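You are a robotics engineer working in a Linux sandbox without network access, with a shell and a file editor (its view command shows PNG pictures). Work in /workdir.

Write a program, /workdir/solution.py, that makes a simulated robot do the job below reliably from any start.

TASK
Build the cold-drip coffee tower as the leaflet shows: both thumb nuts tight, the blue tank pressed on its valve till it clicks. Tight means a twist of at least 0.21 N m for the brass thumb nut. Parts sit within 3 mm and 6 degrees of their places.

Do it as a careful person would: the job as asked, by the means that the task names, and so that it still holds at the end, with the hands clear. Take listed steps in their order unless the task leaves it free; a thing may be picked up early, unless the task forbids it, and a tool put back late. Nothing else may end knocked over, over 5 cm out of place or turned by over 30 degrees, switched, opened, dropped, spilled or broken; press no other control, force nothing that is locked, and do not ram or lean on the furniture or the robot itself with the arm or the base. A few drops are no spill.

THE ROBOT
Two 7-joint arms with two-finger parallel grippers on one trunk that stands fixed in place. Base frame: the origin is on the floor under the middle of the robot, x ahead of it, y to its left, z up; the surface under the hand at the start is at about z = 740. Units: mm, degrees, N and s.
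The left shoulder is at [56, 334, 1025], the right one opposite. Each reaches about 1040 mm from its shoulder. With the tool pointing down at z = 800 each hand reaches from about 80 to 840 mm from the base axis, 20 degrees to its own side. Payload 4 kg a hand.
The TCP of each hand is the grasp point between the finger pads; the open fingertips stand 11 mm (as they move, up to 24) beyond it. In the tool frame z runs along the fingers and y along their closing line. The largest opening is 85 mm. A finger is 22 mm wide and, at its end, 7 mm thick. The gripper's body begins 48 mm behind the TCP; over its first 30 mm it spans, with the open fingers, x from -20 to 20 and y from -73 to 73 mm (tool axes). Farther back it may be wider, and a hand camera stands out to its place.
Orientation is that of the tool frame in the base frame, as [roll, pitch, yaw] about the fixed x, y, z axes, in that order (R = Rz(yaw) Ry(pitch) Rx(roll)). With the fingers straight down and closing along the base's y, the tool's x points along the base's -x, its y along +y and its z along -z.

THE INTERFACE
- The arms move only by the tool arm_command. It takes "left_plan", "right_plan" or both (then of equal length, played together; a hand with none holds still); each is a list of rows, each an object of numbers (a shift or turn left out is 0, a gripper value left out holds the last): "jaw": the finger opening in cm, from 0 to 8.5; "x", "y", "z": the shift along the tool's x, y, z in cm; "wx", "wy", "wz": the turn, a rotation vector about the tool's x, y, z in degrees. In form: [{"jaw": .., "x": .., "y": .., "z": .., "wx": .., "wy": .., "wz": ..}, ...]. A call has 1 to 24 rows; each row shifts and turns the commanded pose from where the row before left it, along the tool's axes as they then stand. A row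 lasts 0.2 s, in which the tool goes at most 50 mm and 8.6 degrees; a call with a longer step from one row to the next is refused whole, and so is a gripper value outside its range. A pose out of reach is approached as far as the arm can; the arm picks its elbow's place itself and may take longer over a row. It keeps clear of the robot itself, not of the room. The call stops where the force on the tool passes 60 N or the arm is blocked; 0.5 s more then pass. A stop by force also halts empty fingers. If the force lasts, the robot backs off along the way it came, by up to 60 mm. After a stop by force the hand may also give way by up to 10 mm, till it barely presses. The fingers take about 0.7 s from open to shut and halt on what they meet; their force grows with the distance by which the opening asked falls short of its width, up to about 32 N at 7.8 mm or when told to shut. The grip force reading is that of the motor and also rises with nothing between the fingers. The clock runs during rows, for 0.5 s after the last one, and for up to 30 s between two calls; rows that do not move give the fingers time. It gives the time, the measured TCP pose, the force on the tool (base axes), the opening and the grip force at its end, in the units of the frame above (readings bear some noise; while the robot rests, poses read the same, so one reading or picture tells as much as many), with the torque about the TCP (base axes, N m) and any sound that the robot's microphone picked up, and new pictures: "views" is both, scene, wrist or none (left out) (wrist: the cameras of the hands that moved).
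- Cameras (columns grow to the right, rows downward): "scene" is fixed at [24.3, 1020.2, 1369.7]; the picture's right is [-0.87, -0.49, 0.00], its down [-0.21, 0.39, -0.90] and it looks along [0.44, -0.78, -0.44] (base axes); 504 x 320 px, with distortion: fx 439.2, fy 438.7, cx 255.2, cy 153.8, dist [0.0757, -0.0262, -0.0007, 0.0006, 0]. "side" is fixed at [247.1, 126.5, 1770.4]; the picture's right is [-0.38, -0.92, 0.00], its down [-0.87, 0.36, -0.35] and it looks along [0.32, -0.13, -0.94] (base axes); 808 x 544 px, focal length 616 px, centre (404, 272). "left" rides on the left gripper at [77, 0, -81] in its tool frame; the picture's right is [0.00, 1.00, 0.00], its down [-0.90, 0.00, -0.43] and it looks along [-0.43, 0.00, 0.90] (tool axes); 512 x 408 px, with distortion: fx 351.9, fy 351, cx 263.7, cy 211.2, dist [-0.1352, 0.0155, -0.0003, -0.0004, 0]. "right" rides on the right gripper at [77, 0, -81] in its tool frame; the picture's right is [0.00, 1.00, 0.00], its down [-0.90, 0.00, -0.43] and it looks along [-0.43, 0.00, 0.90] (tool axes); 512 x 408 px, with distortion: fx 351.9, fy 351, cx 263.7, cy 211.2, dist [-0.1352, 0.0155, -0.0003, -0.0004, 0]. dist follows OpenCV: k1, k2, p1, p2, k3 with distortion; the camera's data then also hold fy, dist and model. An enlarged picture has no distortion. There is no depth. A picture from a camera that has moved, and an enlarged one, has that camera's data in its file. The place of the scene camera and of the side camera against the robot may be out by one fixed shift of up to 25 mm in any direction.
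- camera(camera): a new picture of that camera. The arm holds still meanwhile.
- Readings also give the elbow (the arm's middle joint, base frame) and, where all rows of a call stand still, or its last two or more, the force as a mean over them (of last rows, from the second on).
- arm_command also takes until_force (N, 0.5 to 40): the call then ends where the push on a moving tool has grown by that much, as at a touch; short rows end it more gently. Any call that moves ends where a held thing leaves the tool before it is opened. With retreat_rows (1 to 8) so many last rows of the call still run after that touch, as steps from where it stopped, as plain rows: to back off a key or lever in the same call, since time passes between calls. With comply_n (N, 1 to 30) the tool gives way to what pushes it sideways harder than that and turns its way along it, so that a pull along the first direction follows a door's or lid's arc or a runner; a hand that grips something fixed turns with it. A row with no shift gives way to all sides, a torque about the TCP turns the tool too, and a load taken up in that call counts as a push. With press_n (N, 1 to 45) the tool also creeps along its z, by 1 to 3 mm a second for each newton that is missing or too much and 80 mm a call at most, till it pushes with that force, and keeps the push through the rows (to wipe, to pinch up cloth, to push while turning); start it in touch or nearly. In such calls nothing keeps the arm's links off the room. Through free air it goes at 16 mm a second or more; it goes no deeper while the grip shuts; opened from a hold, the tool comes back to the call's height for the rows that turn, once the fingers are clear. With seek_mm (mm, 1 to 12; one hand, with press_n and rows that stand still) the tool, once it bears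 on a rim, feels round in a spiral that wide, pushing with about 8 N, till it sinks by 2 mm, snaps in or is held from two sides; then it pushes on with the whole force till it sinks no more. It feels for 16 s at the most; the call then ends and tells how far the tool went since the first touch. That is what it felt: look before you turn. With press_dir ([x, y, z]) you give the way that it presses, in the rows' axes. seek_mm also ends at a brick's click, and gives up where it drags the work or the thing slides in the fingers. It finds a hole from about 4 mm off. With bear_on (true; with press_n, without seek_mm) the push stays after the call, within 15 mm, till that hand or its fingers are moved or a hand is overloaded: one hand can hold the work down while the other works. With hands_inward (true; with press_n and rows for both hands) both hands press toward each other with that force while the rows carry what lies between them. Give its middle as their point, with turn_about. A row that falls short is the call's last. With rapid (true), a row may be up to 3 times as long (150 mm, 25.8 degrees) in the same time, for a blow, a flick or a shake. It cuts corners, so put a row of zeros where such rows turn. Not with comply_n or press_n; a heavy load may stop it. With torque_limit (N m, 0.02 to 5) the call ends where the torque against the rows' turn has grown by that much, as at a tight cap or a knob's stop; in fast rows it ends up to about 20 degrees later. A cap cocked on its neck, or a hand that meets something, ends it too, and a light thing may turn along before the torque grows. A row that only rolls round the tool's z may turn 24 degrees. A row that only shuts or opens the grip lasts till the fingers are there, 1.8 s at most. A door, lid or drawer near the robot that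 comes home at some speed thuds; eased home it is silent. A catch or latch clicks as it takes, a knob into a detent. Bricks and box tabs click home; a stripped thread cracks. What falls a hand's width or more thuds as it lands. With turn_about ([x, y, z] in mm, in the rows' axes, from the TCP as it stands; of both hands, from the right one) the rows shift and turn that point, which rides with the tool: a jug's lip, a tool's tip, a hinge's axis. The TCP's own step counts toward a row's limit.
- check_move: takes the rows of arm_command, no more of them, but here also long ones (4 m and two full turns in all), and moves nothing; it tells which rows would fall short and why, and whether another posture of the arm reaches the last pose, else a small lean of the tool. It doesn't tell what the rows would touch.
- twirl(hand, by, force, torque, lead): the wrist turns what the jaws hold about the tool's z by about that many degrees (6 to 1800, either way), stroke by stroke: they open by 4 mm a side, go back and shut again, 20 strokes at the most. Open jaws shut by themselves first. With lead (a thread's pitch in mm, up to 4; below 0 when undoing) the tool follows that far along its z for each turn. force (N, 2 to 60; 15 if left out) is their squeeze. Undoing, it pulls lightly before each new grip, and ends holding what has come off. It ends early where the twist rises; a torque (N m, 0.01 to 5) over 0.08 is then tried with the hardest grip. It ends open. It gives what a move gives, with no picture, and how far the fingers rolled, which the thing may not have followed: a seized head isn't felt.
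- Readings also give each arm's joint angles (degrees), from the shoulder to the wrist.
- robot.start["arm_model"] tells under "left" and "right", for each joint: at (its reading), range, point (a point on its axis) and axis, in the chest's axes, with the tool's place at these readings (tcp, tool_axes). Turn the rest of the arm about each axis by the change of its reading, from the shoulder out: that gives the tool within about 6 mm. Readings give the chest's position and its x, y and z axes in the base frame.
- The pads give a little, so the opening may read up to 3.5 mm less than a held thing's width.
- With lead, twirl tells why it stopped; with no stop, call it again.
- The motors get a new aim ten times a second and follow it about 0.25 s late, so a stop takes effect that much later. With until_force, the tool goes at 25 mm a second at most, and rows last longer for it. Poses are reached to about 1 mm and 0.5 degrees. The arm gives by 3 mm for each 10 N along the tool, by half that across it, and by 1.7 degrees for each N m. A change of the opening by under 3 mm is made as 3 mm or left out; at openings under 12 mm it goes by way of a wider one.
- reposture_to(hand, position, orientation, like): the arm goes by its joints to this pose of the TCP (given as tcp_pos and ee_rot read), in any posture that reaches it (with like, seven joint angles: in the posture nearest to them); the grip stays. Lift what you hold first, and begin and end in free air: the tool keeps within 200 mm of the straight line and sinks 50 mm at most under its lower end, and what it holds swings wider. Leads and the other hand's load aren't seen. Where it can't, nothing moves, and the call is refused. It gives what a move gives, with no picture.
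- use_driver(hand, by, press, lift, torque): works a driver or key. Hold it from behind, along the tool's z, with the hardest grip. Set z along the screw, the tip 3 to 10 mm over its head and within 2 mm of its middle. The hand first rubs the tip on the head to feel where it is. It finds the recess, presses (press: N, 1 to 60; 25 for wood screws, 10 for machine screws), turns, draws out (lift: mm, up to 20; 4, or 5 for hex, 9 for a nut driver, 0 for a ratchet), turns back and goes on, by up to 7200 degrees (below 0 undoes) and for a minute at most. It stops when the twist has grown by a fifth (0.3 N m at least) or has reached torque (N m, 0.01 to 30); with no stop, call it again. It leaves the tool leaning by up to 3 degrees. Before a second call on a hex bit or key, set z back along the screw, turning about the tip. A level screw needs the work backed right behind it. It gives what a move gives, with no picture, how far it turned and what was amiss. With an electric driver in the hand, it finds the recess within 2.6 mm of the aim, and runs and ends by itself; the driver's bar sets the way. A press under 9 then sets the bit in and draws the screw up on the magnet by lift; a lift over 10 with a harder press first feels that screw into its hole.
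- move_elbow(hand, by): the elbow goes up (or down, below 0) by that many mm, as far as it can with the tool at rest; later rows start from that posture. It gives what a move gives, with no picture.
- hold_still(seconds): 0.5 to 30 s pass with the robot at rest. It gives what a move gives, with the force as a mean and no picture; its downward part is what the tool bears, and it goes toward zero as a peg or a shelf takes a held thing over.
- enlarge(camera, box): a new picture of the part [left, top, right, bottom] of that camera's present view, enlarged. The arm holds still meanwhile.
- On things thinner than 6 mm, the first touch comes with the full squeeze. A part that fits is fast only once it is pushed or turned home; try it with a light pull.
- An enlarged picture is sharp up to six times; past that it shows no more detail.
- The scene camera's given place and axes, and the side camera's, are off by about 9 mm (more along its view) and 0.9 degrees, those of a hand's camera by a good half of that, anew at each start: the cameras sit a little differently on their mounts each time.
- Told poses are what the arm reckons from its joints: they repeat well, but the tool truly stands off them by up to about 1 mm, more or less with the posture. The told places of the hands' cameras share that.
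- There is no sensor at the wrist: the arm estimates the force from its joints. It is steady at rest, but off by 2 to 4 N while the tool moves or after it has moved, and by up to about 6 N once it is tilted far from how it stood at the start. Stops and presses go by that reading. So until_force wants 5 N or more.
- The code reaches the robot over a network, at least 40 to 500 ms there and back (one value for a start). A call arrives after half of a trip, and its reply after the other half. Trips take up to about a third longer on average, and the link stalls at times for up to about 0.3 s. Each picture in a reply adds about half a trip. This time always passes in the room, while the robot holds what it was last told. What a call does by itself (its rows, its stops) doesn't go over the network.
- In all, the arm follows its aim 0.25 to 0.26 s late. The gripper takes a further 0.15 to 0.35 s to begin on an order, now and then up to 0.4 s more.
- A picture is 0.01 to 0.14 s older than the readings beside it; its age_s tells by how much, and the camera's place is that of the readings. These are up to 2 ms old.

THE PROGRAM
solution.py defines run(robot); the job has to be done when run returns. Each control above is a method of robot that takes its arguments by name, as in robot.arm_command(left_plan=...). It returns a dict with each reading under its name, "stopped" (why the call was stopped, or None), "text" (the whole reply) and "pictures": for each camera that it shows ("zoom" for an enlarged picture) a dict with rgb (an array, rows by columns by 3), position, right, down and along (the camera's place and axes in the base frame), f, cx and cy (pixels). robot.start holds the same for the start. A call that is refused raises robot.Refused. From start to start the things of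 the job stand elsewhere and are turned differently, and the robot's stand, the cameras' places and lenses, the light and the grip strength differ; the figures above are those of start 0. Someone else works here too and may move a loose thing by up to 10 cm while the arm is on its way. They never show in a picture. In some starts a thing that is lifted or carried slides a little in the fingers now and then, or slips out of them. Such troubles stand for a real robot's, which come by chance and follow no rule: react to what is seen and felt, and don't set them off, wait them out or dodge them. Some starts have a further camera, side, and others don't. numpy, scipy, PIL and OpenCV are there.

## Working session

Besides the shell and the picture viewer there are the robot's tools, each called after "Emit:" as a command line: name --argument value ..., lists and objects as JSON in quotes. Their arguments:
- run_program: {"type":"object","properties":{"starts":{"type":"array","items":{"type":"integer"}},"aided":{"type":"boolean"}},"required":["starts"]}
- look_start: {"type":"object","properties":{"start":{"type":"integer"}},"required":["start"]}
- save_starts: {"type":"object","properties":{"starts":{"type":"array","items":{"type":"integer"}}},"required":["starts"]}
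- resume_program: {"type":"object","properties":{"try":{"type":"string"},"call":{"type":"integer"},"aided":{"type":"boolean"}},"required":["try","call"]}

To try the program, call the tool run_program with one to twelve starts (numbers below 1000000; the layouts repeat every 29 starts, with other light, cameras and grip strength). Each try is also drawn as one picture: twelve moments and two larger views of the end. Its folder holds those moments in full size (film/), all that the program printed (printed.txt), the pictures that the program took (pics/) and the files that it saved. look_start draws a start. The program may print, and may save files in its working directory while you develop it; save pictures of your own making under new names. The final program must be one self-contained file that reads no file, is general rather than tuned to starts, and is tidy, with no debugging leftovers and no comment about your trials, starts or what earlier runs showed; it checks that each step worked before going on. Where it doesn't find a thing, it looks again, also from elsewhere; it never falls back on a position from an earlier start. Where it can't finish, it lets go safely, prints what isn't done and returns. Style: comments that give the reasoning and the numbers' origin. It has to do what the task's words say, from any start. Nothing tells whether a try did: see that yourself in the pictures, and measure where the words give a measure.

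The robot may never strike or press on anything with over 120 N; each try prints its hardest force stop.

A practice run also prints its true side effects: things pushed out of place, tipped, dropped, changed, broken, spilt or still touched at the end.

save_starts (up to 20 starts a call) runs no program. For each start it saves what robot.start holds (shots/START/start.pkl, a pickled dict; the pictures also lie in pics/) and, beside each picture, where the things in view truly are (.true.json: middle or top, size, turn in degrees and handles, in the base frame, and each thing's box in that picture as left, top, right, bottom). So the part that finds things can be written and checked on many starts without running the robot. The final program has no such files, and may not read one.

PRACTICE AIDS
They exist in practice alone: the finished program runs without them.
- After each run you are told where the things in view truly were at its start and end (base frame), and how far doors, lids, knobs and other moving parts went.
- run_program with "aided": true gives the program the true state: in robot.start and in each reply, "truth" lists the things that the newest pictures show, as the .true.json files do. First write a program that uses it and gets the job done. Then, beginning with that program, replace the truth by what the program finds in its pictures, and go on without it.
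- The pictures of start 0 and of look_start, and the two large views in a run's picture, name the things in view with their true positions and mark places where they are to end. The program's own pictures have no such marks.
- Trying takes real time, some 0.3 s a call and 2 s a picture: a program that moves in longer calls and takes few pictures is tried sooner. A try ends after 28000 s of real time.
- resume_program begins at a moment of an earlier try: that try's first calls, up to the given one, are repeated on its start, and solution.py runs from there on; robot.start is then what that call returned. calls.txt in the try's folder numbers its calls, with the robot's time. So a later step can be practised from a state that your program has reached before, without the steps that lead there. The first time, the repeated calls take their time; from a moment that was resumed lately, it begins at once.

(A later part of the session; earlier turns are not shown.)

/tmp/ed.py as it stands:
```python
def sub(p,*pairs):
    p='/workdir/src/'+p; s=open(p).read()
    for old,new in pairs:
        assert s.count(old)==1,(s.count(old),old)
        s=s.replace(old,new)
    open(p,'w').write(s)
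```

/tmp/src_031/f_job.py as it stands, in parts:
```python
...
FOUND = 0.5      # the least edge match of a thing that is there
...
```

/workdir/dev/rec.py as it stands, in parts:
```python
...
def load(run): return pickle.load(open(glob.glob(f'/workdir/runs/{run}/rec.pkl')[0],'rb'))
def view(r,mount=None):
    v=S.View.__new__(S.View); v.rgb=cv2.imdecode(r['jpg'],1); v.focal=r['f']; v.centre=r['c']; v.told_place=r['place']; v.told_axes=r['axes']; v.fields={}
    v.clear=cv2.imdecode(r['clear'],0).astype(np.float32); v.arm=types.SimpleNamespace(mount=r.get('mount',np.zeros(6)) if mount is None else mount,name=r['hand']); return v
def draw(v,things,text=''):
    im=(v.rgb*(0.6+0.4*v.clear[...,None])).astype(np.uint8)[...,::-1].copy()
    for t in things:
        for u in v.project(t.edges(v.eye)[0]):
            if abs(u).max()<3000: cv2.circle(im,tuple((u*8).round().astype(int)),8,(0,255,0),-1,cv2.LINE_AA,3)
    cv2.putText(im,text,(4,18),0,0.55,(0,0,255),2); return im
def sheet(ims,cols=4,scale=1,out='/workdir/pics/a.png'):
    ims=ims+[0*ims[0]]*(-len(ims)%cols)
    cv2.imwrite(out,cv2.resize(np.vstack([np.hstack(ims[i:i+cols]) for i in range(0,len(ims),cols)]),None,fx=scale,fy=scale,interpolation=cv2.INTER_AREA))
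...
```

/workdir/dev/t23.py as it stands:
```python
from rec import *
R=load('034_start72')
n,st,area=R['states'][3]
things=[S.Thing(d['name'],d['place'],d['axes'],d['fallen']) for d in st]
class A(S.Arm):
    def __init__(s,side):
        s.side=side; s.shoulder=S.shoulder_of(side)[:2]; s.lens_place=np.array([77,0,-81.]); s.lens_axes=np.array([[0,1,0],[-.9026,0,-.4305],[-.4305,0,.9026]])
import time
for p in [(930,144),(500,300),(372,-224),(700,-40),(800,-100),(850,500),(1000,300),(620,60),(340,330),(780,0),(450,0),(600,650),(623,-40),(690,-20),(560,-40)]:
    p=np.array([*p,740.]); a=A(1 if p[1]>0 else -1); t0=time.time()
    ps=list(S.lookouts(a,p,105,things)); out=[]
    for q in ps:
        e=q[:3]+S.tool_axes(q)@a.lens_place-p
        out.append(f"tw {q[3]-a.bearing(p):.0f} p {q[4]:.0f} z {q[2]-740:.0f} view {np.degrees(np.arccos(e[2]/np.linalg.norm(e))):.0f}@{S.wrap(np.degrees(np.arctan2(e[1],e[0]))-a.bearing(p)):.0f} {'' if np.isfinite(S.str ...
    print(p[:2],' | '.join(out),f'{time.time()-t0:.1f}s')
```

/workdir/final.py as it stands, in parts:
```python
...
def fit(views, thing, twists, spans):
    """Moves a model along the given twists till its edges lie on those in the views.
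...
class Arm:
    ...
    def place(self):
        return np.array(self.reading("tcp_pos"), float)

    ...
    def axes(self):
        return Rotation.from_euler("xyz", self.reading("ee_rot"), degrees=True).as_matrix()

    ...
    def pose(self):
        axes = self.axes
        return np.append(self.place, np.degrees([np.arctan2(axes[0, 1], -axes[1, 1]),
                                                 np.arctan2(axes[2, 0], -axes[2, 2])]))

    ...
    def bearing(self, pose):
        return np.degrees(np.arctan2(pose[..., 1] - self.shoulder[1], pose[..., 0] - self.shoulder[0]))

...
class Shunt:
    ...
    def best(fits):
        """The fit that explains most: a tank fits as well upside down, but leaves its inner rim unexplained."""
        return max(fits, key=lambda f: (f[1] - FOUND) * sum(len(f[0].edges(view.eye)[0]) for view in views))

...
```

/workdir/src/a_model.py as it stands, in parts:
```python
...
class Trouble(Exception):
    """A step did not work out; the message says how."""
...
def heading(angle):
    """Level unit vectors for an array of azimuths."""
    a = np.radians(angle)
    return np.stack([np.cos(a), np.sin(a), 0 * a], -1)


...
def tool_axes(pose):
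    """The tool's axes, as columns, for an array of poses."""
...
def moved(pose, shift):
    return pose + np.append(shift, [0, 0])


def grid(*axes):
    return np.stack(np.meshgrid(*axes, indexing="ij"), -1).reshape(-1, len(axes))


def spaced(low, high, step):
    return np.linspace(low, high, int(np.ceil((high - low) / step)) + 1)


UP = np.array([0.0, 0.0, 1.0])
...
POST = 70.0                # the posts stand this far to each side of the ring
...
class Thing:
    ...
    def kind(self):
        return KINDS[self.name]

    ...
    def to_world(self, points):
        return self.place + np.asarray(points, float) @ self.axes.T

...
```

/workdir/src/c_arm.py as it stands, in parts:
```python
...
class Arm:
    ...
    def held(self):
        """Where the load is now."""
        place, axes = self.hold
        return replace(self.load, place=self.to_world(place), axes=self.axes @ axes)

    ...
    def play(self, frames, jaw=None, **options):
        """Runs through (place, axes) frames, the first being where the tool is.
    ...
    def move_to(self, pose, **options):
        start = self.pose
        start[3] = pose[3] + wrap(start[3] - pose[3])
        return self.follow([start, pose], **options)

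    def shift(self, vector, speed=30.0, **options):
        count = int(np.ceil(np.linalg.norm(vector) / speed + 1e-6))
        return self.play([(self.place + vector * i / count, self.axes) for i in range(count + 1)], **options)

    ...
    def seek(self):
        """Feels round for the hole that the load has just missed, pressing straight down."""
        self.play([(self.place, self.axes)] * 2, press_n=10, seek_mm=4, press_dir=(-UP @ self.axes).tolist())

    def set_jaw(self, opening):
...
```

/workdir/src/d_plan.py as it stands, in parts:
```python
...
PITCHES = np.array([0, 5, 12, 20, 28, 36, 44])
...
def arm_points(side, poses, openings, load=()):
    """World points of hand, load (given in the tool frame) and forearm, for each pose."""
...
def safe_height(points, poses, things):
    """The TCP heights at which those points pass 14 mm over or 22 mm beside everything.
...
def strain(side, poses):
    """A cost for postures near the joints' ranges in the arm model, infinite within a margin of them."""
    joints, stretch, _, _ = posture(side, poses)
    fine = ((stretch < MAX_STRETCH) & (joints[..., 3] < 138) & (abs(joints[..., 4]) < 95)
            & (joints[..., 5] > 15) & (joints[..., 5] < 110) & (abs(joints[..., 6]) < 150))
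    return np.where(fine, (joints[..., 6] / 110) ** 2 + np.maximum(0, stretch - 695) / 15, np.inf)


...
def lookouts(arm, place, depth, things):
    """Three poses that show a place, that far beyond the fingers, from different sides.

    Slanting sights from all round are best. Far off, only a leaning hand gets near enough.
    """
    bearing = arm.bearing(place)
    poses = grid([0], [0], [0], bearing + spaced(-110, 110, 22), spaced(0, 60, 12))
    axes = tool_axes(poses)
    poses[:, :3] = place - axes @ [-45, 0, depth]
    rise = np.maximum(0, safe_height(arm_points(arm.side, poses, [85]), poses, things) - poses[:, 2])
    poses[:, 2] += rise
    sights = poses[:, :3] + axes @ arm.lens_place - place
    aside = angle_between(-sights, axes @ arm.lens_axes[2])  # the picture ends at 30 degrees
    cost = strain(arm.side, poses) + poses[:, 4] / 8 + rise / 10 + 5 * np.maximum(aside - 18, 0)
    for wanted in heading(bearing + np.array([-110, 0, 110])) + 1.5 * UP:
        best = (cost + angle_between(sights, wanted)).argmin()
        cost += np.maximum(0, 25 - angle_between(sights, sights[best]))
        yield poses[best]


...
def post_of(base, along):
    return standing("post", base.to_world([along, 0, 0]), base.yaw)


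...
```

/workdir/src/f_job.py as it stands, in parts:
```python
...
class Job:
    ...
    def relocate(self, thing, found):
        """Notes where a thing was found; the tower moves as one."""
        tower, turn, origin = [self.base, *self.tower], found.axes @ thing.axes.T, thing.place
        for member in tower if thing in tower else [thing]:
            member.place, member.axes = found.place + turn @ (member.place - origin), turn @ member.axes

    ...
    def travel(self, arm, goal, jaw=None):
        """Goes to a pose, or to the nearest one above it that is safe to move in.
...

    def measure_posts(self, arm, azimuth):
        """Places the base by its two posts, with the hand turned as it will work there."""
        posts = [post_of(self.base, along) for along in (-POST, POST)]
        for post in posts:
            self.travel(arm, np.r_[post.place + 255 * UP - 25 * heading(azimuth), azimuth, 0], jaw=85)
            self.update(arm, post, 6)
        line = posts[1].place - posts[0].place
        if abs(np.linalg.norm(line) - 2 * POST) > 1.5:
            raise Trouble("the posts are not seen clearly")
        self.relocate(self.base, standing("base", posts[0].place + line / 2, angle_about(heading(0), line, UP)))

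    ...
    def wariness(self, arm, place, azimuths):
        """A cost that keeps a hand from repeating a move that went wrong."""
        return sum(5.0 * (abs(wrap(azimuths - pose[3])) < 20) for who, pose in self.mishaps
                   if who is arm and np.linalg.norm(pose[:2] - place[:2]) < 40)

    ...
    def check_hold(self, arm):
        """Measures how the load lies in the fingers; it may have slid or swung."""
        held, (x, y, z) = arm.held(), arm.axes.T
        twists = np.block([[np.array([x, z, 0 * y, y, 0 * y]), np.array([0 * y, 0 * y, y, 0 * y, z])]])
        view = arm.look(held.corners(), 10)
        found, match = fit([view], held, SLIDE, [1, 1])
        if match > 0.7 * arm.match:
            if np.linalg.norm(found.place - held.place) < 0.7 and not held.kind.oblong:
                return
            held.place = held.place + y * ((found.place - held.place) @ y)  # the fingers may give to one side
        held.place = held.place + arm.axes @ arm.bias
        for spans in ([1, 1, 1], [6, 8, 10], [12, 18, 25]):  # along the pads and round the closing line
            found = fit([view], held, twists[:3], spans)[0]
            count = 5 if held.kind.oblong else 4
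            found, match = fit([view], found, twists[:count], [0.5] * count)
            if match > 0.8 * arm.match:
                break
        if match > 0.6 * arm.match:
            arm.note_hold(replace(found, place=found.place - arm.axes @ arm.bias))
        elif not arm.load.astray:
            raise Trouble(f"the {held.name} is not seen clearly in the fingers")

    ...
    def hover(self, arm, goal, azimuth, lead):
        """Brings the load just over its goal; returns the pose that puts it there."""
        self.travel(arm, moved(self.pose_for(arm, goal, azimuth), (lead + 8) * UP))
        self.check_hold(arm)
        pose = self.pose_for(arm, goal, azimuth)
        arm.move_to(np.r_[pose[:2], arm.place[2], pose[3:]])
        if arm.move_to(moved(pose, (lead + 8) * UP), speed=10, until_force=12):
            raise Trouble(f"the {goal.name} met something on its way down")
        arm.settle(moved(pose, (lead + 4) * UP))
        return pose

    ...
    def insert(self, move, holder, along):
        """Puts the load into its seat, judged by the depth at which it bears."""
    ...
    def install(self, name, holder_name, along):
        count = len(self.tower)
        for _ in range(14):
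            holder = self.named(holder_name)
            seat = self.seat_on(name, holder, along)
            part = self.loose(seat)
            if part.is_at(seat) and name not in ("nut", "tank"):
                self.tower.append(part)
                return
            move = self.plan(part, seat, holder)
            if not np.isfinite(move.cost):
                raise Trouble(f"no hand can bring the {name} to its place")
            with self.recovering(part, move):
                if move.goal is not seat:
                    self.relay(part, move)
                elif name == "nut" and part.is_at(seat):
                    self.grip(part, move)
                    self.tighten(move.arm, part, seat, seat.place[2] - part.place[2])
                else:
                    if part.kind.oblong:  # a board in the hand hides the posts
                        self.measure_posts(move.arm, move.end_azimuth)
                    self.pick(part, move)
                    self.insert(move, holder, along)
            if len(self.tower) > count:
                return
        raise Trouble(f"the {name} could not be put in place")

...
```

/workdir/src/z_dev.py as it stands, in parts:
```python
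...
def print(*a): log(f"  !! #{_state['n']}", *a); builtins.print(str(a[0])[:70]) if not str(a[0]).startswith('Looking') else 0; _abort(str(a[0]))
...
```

```bash
cd /workdir; python3 - <<'EOF'
import sys; sys.path.insert(0,'/tmp')
from ed import sub
sub('f_job.py',
('''        tower, turn, origin = [self.base, *self.tower], found.axes @ thing.axes.T, thing.place
''','''        tower, origin = [self.base, *self.tower], thing.place
        turn = Rotation.from_matrix(found.axes @ thing.axes.T).as_matrix()  # so that rounding errors do not build up
'''),
('''    def measure_posts(self, arm, azimuth):
        """Places the base by its two posts, with the hand turned as it will work there."""
        posts = [post_of(self.base, along) for along in (-POST, POST)]
        for post in posts:
            self.travel(arm, np.r_[post.place + 255 * UP - 25 * heading(azimuth), azimuth, 0], jaw=85)
''','''    def measure_posts(self, move):
        """Places the base by its two posts, with the hand turned as it will work there.

        Errors of the arm and of the camera's mount then cancel. For a far post the hand leans more.
        """
        arm, posts = move.arm, [post_of(self.base, along) for along in (-POST, POST)]
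        for post in posts:
            poses = grid([0], [0], [0], [move.end_azimuth], PITCHES[PITCHES >= move.pitch])
            poses[:, :3] = post.to_world(UP * post.kind.top) - tool_axes(poses) @ [25, 0, 37]
            poses[:, 2] = np.maximum(poses[:, 2], safe_height(arm_points(arm.side, poses, [85]), poses, self.things))
            self.travel(arm, poses[(strain(arm.side, poses) + poses[:, 4]).argmin()], jaw=85)
'''),
('self.measure_posts(move.arm, move.end_azimuth)','self.measure_posts(move)'),
('np.linalg.norm(pose[:2] - place[:2]) < 40)','np.linalg.norm(pose[:2] - place[:2]) < POST + 50)'))
sub('d_plan.py',
('''    Slanting sights from all round are best. Far off, only a leaning hand gets near enough.
''','''    Slanting sights from all round are best. Far off, only a leaning hand gets near enough;
    it should then not lean far sideways, which makes the elbow sag.
'''),
('''    bearing = arm.bearing(place)
    poses = grid([0], [0], [0], bearing + spaced(-110, 110, 22), spaced(0, 60, 12))
''','''    bearing = arm.bearing(place)
    twists, pitches = grid(spaced(-110, 110, 22), spaced(0, 48, 12)).T
    poses = np.c_[np.zeros((len(twists), 3)), bearing + twists, pitches]
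'''),
('''    cost = strain(arm.side, poses) + poses[:, 4] / 8 + rise / 10 + 5 * np.maximum(aside - 18, 0)
''','''    cost = strain(arm.side, poses) + pitches * (20 + abs(twists)) / 150 + rise / 10 + 5 * np.maximum(aside - 18, 0)
'''))
EOF
./mk.sh; cd dev; sed -i 's/(560,-40)\]/(560,-40),(760,-160)]/' t23.py; python3 t23.py | grep -v "tw -110 p 0 z 105 view 33@-110  | tw 0 p 0 z 105 view 33@0  | tw 110 p 0 z 105"; cd ..;  grep -vE "route|Traceback|File|Trouble:|^$|reposture|move_elbow" runs/035_start87/log.txt | grep -B5 -A6 "cup is not seen" | sed 's/  */ /g' | cut -c1-150; dev/lg.sh 035_start72 150 40 | tail -22
```

```text
[930. 144.] tw 0 p 36 z 193 view 2@-180  | tw -22 p 48 z 104 view 15@158  | tw -44 p 48 z 104 view 15@136  0.0s
[700. -40.] tw -66 p 12 z 136 view 19@-66  | tw 0 p 12 z 143 view 19@0  | tw 110 p 0 z 181 view 25@110  0.0s
[ 800. -100.] tw 0 p 36 z 111 view 3@180  | tw 0 p 24 z 114 view 9@-0  | tw -44 p 48 z 155 view 12@136  0.0s
[850. 500.] tw 0 p 36 z 111 view 3@-180  | tw 0 p 24 z 114 view 9@0  | tw -44 p 48 z 104 view 15@136  0.0s
[1000.  300.] tw 0 p 48 z 104 view 15@-180  | tw 0 p 48 z 104 view 15@-180  | tw -22 p 48 z 104 view 15@158  0.0s
[620.  60.] tw -110 p 0 z 243 view 21@-110  | tw -22 p 0 z 221 view 22@-22  | tw 110 p 0 z 148 view 28@110  0.0s
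[780.   0.] tw 0 p 36 z 134 view 2@-180  | tw 0 p 24 z 114 view 9@0  | tw 44 p 24 z 114 view 9@44  0.0s
[623. -40.] tw -110 p 0 z 206 view 23@-110  | tw 0 p 12 z 245 view 13@0  | tw 110 p 0 z 243 view 21@110  0.0s
[690. -20.] tw -66 p 12 z 168 view 17@-66  | tw -22 p 12 z 112 view 21@-22  | tw 110 p 0 z 191 view 24@110  0.0s
[560. -40.] tw -88 p 0 z 184 view 25@-88  | tw 0 p 0 z 198 view 24@0  | tw 110 p 0 z 110 view 33@110  0.0s
[ 760. -160.] tw -110 p 0 z 105 view 33@-110  | tw 0 p 12 z 112 view 21@0  | tw 110 p 0 z 105 view 33@110  0.0s
 plan cup at [501. 367.] left pitch 0 az -15->-51 cost 2.7 
 #206 fit cup approach m=1.91 d=[-0.3 -0.8 0. ] err [-1.3 0.3 0. ] tilt 0
 #209 fit cup grip m=1.50 d=[-0.2 0. 0. ] err [-1.5 0.4 0. ] tilt 0
 #214 fit cup grip m=1.44 d=[0.1 0. 0. ] err [-1.4 0.4 0. ] tilt 0
 #218 fit dark board insert m=1.62 d=[-1.9 -0.2 0. ] a=-0.17 err [-1.4 0.8 0. ] tilt 0 dyaw -0.0
 !! #220 Looking again: the cup is not seen clearly in the fingers.
 #224 arm_command ['stopped in row 13 (left hand): touch'] F [-0.1, -0.9, 0.6] [0.11, 0.02, -0.24] [499.9, 366.3, 795.8] 54.0 
 #224 lower short -0.3 lateral [-0.2 0.1] F [-0.1, -0.9, 0.6]
 #253 inspect cup at [501. 367. 740.] 9s m=1.67 tilt 0 low -0.2 err [-1.5 0.5 -0.1] tilt 0
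 survey #253 worst [('valve', np.float64(1.6)), ('cup', np.float64(1.6))] tube [array([ 451., -328.])]
 base err [0.2 0.4 0. ] tilt 0 dyaw -0.2
 plan cup at [500. 367.] left pitch 0 az -15->-74 cost 2.9 
 #257 fit cup approach m=1.94 d=[ 0.2 -0.2 0. ] err [-1.3 0.3 0. ] tilt 0
 #260 fit cup grip m=1.43 d=[-0.2 0.2 0. ] err [-1.6 0.4 0. ] tilt 0
 #266 fit cup grip m=1.36 d=[ 0. -0.3 0. ] err [-1.5 0.1 0. ] tilt 0
 #270 fit dark board insert m=2.01 d=[-1. -0.9 0. ] a=0.26 err [-1.3 0.5 0. ] tilt 0 dyaw 0.1
 !! #272 Looking again: the cup is not seen clearly in the fingers.
 #276 arm_command ['stopped in row 13 (left hand): touch'] F [-0.3, -0.7, 1.3] [0.11, 0.0, -0.08] [500.4, 365.3, 796.3] 53.5 
 #276 lower short -0.0 lateral [-0. -0.8] F [-0.3, -0.7, 1.3]
 #303 inspect cup at [502. 367. 740.] 10s m=1.71 tilt 0 low 0.1 err [-1.6 0.4 0.1] tilt 0
 survey #303 worst [('lid', np.float64(1.8)), ('valve', np.float64(1.6))] tube [array([ 451., -328.])]
 base err [0.2 0.4 0. ] tilt 0 dyaw 0.1
 plan cup at [501. 366.] left pitch 0 az -15->-96 cost 3.2 
 #307 fit cup approach m=1.94 d=[ 0.1 -0.1 0. ] err [-1.4 0.3 0. ] tilt 0
 #310 fit cup grip m=1.61 d=[-0.5 0.1 0. ] err [-2. 0.3 0. ] tilt 0
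 #317 settle left [-0.13 -0.53 -0.16]
 #319 fit cup grip m=1.39 d=[-0.1 -0.4 0. ] err [-1. -0.1 0. ] tilt 0
 #323 fit dark board insert m=2.09 d=[-1. -0.6 0. ] a=0.13 err [-1.3 0.7 0. ] tilt 0 dyaw 0.3
 !! #325 Looking again: the cup is not seen clearly in the fingers.
 #329 arm_command ['stopped in row 13 (left hand): touch'] F [-0.3, -0.8, 0.2] [0.04, 0.07, 0.21] [500.4, 366.3, 795.6] 53.5 
 #329 lower short 0.1 lateral [-0.5 0.2] F [-0.3, -0.8, 0.2]
 #358 inspect cup at [501. 367. 740.] 9s m=1.69 tilt 0 low -0.0 err [-1.7 0.4 0. ] tilt 0
 survey #358 worst [('valve', np.float64(1.8)), ('cup', np.float64(1.7))] tube [array([ 451., -328.])]
 base err [0.1 0.4 0. ] tilt 0 dyaw 0.1
 plan cup at [500. 366.] left pitch 0 az -15->-119 cost 3.7 
#### 035_start72
 dragged to [624 -37] 85
 !! #164 SLIP
 #219 ins carafe at [ 800 -212] m=1.35 tilt 90 err [0.6 0.7 0.6] tilt 90
 TRUTH odd {'carafe': [([792, -223, 769], 90)]}
 SHUNT carafe right [ 792 -224 771 425 12] -> [ 738 -101 770 19 12] jaw 70 cost 23.3
 #235 ins carafe at [ 740 -100] m=0.68 tilt 89 err [-2.9 10.1 0.3] tilt 90
 plan carafe at [743 -98] left pitch 36 az 285->-120 cost 22.1 RELAY [495 126] tilt 89->90
 #272 ins carafe at [480 100] m=1.16 tilt 90 err [-1 0.3 0.5] tilt 90
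 plan carafe at [489 117] left pitch -44 az 239->-120 cost 14.4 RELAY [480 100] tilt 90->0
 !! #388 SLIP
 seek moved [ 3.5 -1.1 -1.1]
 !! #533 the filter is not in its seat.
 (1 misses)
 !! #698 SLIP
 #728 ins nut at [466 -39] m=1.20 tilt 179 err [-0 -0.7 -0.4] tilt 180
 TRUTH odd {'nut': [([466, -39, 747], 180)]}
 plan nut at [466 -40] left pitch -36 az 267->-120 cost 18.7 RELAY [464 -54] tilt 179->90
 !! #749 the nut met something on its way down.
 !! #851 SLIP
 seek moved [1.5 1.4 0.5]
end 1001 2681.5 {}
```

```bash
cd /workdir; python3 - <<'EOF'
import sys; sys.path.insert(0,'/workdir/dev')
from rec import *
R=load('035_start87'); ims=[]
for n in (214,220,272,325):
    rs=[r for r in R['fits'] if r['n']==n]
    print(n,[(round(float(r['match']),2),(r['found'][0]-r['guess'][0]).round(1).tolist()) for r in rs[:3]],rs[0]['truth'][0]['tilt'])
    ims.append(draw(view(rs[0]),[S.Thing('cup',*rs[0]['found'])],str(n)))
sheet(ims,4,0.7)
EOF
sed 's/  */ /g; s/np.float64//g' runs/035_start72/log.txt | grep -vE "route|reposture|move_elbow" > /tmp/l.txt; grep -B10 -A8 "filter is not in its seat" /tmp/l.txt | cut -c1-160;  grep -B7 -A9 "nut met something" /tmp/l.txt | cut -c1-160
```

```text
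214 [(1.44, [0.1, 0.0, 0.0])] 0
220 [(0.88, [-1.1, -0.8, 0.0]), (0.35, [-0.0, 0.0, 0.3]), (1.09, [-1.0, -0.7, -0.0])] 1
272 [(0.79, [-0.8, -0.6, 0.0]), (0.48, [-0.0, 0.0, 0.2]), (0.92, [-0.8, -0.4, -0.0])] 0
325 [(0.71, [-1.4, -1.0, 0.0]), (0.39, [0.1, 1.1, -0.1]), (0.87, [-1.6, -2.1, 0.4])] 0
 #522 hold filter m=1.24/0.96 d=[0. 0. 0.] a=[0. 0. 0.] err [-0.8 0.4 0.4] tilt 0
 #526 arm_command ['stopped in row 24 (right hand): touch'] F [-0.9, -1.7, -0.9] [0.16, -0.07, -0.01] [624.4, -37.5, 905.3] 12.8 
 #527 arm_command ['stopped in row 4 (right hand): touch'] F [-0.3, -1.5, -0.7] [0.13, -0.03, 0.04] [624.3, -37.4, 905.4] 12.8 
 #527 lower short 3.3 lateral [0.3 0.3] F [-0.3, -1.5, -0.7]
 #528 arm_command ['the right tool went since the first touch: [3.5, -1.3, -0.7]'] F [-6.3, -0.9, 5.7] [0.03, -0.2, -0.13] [627.8, -38.5, 904.3] 12.8 
 seek moved [ 3.5 -1.1 -1.1] time: 1300.6 None
 #529 arm_command ['stopped in row 4 (right hand): touch'] F [-3.8, -0.4, -1.4] [-0.02, -0.37, -0.07] [627.6, -38.5, 904.4] 12.8 
 #530 arm_command ['stopped in row 4 (right hand): touch'] F [-4.3, 0.8, -1.8] [-0.05, -0.18, -0.13] [627.7, -38.7, 904.3] 12.8 
 #530 lower short 2.2 lateral [ 3.7 -1. ] F [-4.3, 0.8, -1.8]
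 #533 fit filter insert m=0.99 d=[ 2.2 -2.3 0. ] err [-0.2 0.3 0.5] tilt 0
 !! #533 Looking again: the filter is not in its seat.
 #563 inspect filter at [ 363. -148. 740.] 7s m=0.15 tilt 178 low -0.0 err [-263.9 -121.6 -105.4] tilt 0
 #570 inspect filter at [626. -40. 846.] 24s m=0.80 tilt 1 low 106.0 err [-0.4 0.8 1.4] tilt 0
 survey #570 worst [('filter', (1.8)), ('valve', (1.6))] tube [array([ 500., -378.])]
 base err [-0.7 -0.1 -0. ] tilt 0 dyaw 0.1
== #570 t=1406.0 install ('spreader', 'cup', 0)
 plan spreader at [701. 240.] left pitch 5 az -15->-57 cost 3.8 
 #573 fit spreader approach m=2.11 d=[-0.7 -0.1 0. ] err [-1.9 -0.4 0.5] tilt 0
 #576 fit spreader grip m=2.15 d=[ 0. -0.1 0. ] err [-1.9 -0.5 0.5] tilt 0
 base err [-0.4 -0.5 -0. ] tilt 0 dyaw 0.4
 plan nut at [466. -40.] left pitch -36.0 az 267->-120 cost 18.7 RELAY [464. -54.] tilt 179->90
 #732 fit nut approach m=0.92 d=[-2.1 -0.2 0. ] err [-2.1 -0.9 -0.4] tilt 180
 #735 fit nut grip m=0.94 d=[-0.4 1.5 0. ] err [-2.5 0.6 -0.4] tilt 180
 #742 fit nut grip m=0.90 d=[-1.4 0.4 0. ] err [-1.9 1. -0.4] tilt 180
 #747 hold nut m=1.21/0.90 d=[ 2.6 -0.6 1. ] a=[ 0. 1.3 -0. ] err [-2.3 -0.4 -0.4] tilt 88
 #749 arm_command ['stopped in row 1 (left hand): the held thing left the tool'] F [1.2, 0.2, 0.2] [-0.02, 0.15, 0.02] [473.3, -40.8, 852.4] 0.0 
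 !! #749 Looking again: the nut met something on its way down.
 #778 inspect nut at [470. -32. 740.] 4s m=1.36 tilt 1 low 0.2 err [ 0.6 -0.4 0.3] tilt 0
 survey #778 worst [('valve', (1.5)), ('base', (1.0))] tube [array([ 500., -378.])]
 base err [-0.9 -0.5 -0. ] tilt 0 dyaw 0.4
 plan nut at [471. -32.] left pitch 0 az -52->-34 cost 6.0 
 #782 fit nut approach m=1.12 d=[-1.8 -0.2 0. ] err [-1.1 -0.5 0. ] tilt 0
 #785 fit nut grip m=1.03 d=[-0.1 0.3 0. ] err [-1.2 -0.2 0. ] tilt 0
 #788 fit nut grip m=1.06 d=[-0.5 -0.3 0. ] err [-1.7 0.5 0. ] tilt 1
 #792 fit pale board insert m=1.38 d=[-0.7 -0.1 0. ] a=-0.61 err [-1.1 -0.8 -0. ] tilt 0 dyaw -0.1
 #794 hold nut m=1.18/1.06 d=[0. 0. 0.] a=[0. 0. 0.] err [-1.6 -0.9 -0.4] tilt 1
```

View /workdir/pics/a.png

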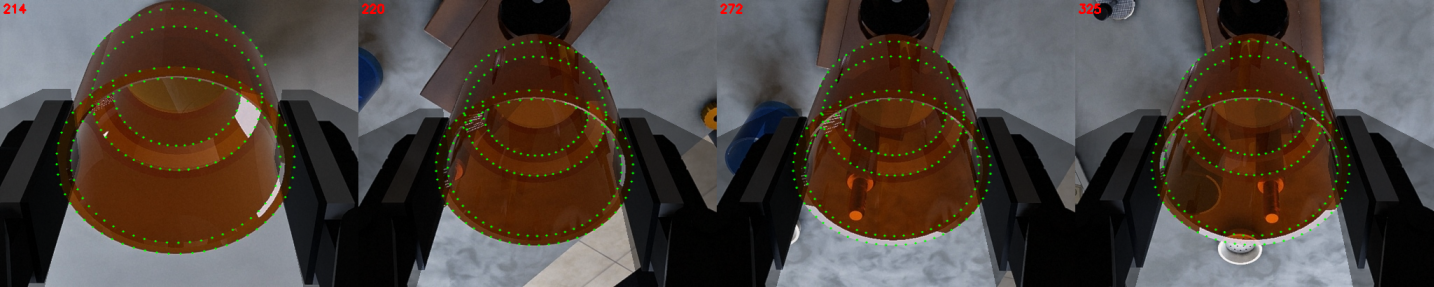

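```bash
cd /workdir; python3 - <<'EOF'
import sys; sys.path.insert(0,'/tmp')
from ed import sub
sub('f_job.py',
('''        for spans in ([1, 1, 1], [6, 8, 10], [12, 18, 25]):  # along the pads and round the closing line
            found = fit([view], held, twists[:3], spans)[0]
            count = 5 if held.kind.oblong else 4
            found, match = fit([view], found, twists[:count], [0.5] * count)
            if match > 0.8 * arm.match:
                break
        if match > 0.6 * arm.match:
''','''        count, match = 5 if held.kind.oblong else 4, 0.0
        for spans in ([1, 1, 1], [6, 8, 10], [12, 18, 25]):  # along the pads and round the closing line
            if match < 0.8 * arm.match:
                wider = fit([view], fit([view], held, twists[:3], spans)[0], twists[:count], [0.5] * count)
                if wider[1] > 1.1 * match:
                    found, match = wider
        if match > max(0.55 * arm.match, FOUND):  # its edges may be fainter against the tower than on the table
'''),
('''        if arm.move_to(moved(pose, (lead + 8) * UP), speed=10, until_force=12):
            raise Trouble(f"the {goal.name} met something on its way down")
''','''        stopped = arm.move_to(moved(pose, (lead + 8) * UP), speed=10, until_force=12)
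        if stopped:
            raise Trouble(f"the {goal.name} was stopped on its way down: {stopped}")
'''))
sub('c_arm.py',
('''        self.play([(self.place, self.axes)] * 2, press_n=10, seek_mm=4, press_dir=(-UP @ self.axes).tolist())
''','''        start = self.place
        self.play([(start, self.axes)] * 2, press_n=10, seek_mm=4, press_dir=(-UP @ self.axes).tolist())
        if start[2] - self.place[2] < 2:  # it has found none, and may have drawn the holder aside
            self.shift((start - self.place) * [1, 1, 0])
'''))
EOF
./mk.sh; grep -h -A3 "seek moved" runs/03[0-5]*/log.txt | grep -E "seek moved|lower" | sed 's/ time.*//; s/ F .*//; s/  */ /g' | head -30; grep -h -B1 "the right tool went\|the left tool went" runs/03[2-5]*/log.txt | grep lower | sed 's/ F .*//'
```

```text
 seek moved [-2.2 -0.3 0.3]
 #209 lower short 4.2 lateral [-1.5 -0.2]
 seek moved [ 0. -0.5 -1.4]
 #281 lower short 5.2 lateral [ 0.5 -0.1]
 seek moved [ 3.5 -1.1 -1.1]
 #530 lower short 2.2 lateral [ 3.7 -1. ]
 seek moved [1.5 1.4 0.5]
 #912 lower short 3.5 lateral [1.6 0.8]
  #206 lower short 4.3 lateral [0.2 0.1]
  #278 lower short 6.8 lateral [0.5 0.2]
  #527 lower short 3.3 lateral [0.3 0.3]
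  #909 lower short 3.4 lateral [ 0.2 -0.4]
```

```bash
cd /workdir; for f in runs/033_start65 runs/033_start69 runs/035_start72; do echo "## $f"; sed 's/  */ /g; s/np.float64//g; s/ F \[.*//; s/ time:.*//' $f/log.txt | grep -vE "route|reposture|move_elbow|arm_command|twirl|settle" | tac | grep -m1 -B6 -A5 "seek moved" | tac | cut -c1-120; done
```

```text
## runs/033_start65
 #186 fit cup grip m=1.33 d=[0.2 0.2 0. ] err [0.7 0.8 0. ] tilt 0
 #193 fit cup grip m=1.20 d=[0.6 0.9 0. ] err [1.3 0.7 0. ] tilt 0
 #197 fit dark board insert m=1.41 d=[1.4 0.8 0. ] a=0.04 err [1.1 0.6 0. ] tilt 0 dyaw 0.5
 #199 hold cup m=1.14/1.20 d=[ 0.4 -0.2 2.9] a=[ 0. -0. 0.] err [ 1.5 0.7 -0.6] tilt 0
 #206 lower short 4.3 lateral [0.2 0.1]
 seek moved [-2.2 -0.3 0.3]
 #209 lower short 4.2 lateral [-1.5 -0.2]
 #212 fit dark board insert m=1.46 d=[-0.6 -0.4 0. ] a=0.43 err [1.5 0.2 0. ] tilt 0 dyaw -0.1
 #214 hold cup m=1.08/1.20 d=[-0.9 0.4 2.8] a=[-0. -1.7 0. ] err [1.1 0.5 0.7] tilt 2
 #218 lower short 1.3 lateral [-0.3 0.2]
 #221 fit cup insert m=1.68 d=[-0.5 0.2 0. ] err [1. 0.4 0. ] tilt 0
== #221 t=392.1 install ('filter', 'cup', 0)
## runs/033_start69
 #254 fit pale board approach m=2.72 d=[ 0.9 -0.9 0. ] a=-0.23 err [0.4 0.1 0. ] tilt 0 dyaw 0.1
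 #257 fit pale board grip m=2.48 d=[ 0. -0.1 0. ] a=0.00 err [ 0.4 -0. 0. ] tilt 0 dyaw 0.1
 #265 fit pale board grip m=2.52 d=[ 0.1 -0.6 0. ] a=0.00 err [0.6 0.4 0. ] tilt 0 dyaw -0.0
 #269 hold pale board m=2.23/2.52 d=[-0.2 0.5 0. ] a=[-0. -0.2 -0. ] err [ 1. 0.7 -0.5] tilt 0 dyaw -0.3
 #278 lower short 6.8 lateral [0.5 0.2]
 seek moved [ 0. -0.5 -1.4]
 #281 lower short 5.2 lateral [ 0.5 -0.1]
 #284 hold pale board m=2.12/2.52 d=[1.1 0.1 5.7] a=[ 0. 9.1 -0.4] err [ 0.8 0.4 -0.4] tilt 9 dyaw -0.2
 #294 lower short -0.5 lateral [0.7 0.1]
 #297 fit pale board insert m=1.65 d=[0.5 0.4 0. ] a=0.00 err [ 0.4 -0.2 0. ] tilt 0 dyaw -0.2
== #297 t=514.3 install ('nut', 'pale board', -70.0)
 plan nut at [ 554. -338.] right pitch 0 az 15->39 cost 5.1 
## runs/035_start72
 #885 fit valve grip m=1.08 d=[0.3 0. 0. ] err [0.9 0.3 0. ] tilt 0
 #894 fit valve grip m=0.93 d=[-0.2 0.6 0. ] err [0.7 1. 0. ] tilt 1
 #898 fit pale board insert m=1.48 d=[-0.4 0.2 0. ] a=-0.43 err [-0.1 -0.1 -0. ] tilt 0 dyaw -0.2
 #900 hold valve m=1.39/0.93 d=[ 0.5 0.7 -0.7] a=[-0. 0.5 0. ] err [0.6 1.2 1. ] tilt 0
 #909 lower short 3.4 lateral [ 0.2 -0.4]
 seek moved [1.5 1.4 0.5]
 #912 lower short 3.5 lateral [1.6 0.8]
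 #916 fit pale board insert m=1.47 d=[0. 0.1 0. ] a=0.09 err [-0.1 -0.1 -0. ] tilt 0 dyaw -0.1
 #918 hold valve m=1.47/0.93 d=[ 0.1 -0.3 1.8] a=[ 0. -0.6 -0. ] err [0.6 1.2 1.6] tilt 0
 #923 lower short 1.6 lateral [0.5 0.3]
 #926 fit valve insert m=1.16 d=[ 0.1 -0.9 0. ] err [-0.3 0.1 0. ] tilt 0
== #926 t=2551.6 install ('tank', 'valve', 0)
```

```bash
cd /workdir; ls; cat mk.sh; wc -l src/*; ls runs | tail -5
```

```text
__pycache__
dev
final.py
mk.sh
mont.py
mv.py
pics
runs
shots
show_truth.py
solution.py
src
start0
#!/bin/bash
cd /workdir/src
cat [a-y]_*.py > ../final.py
if [ "$1" = final ]; then cp ../final.py ../solution.py; else cat ../final.py z_dev.py $1 > ../solution.py; fi
python3 -m py_compile ../solution.py
   468 src/a_model.py
   175 src/b_vision.py
   188 src/c_arm.py
   180 src/d_plan.py
   154 src/e_find.py
   809 src/f_job.py
   119 src/z_dev.py
  2093 total
035_start72
035_start87
035_start88
035_start89
035_start90
```

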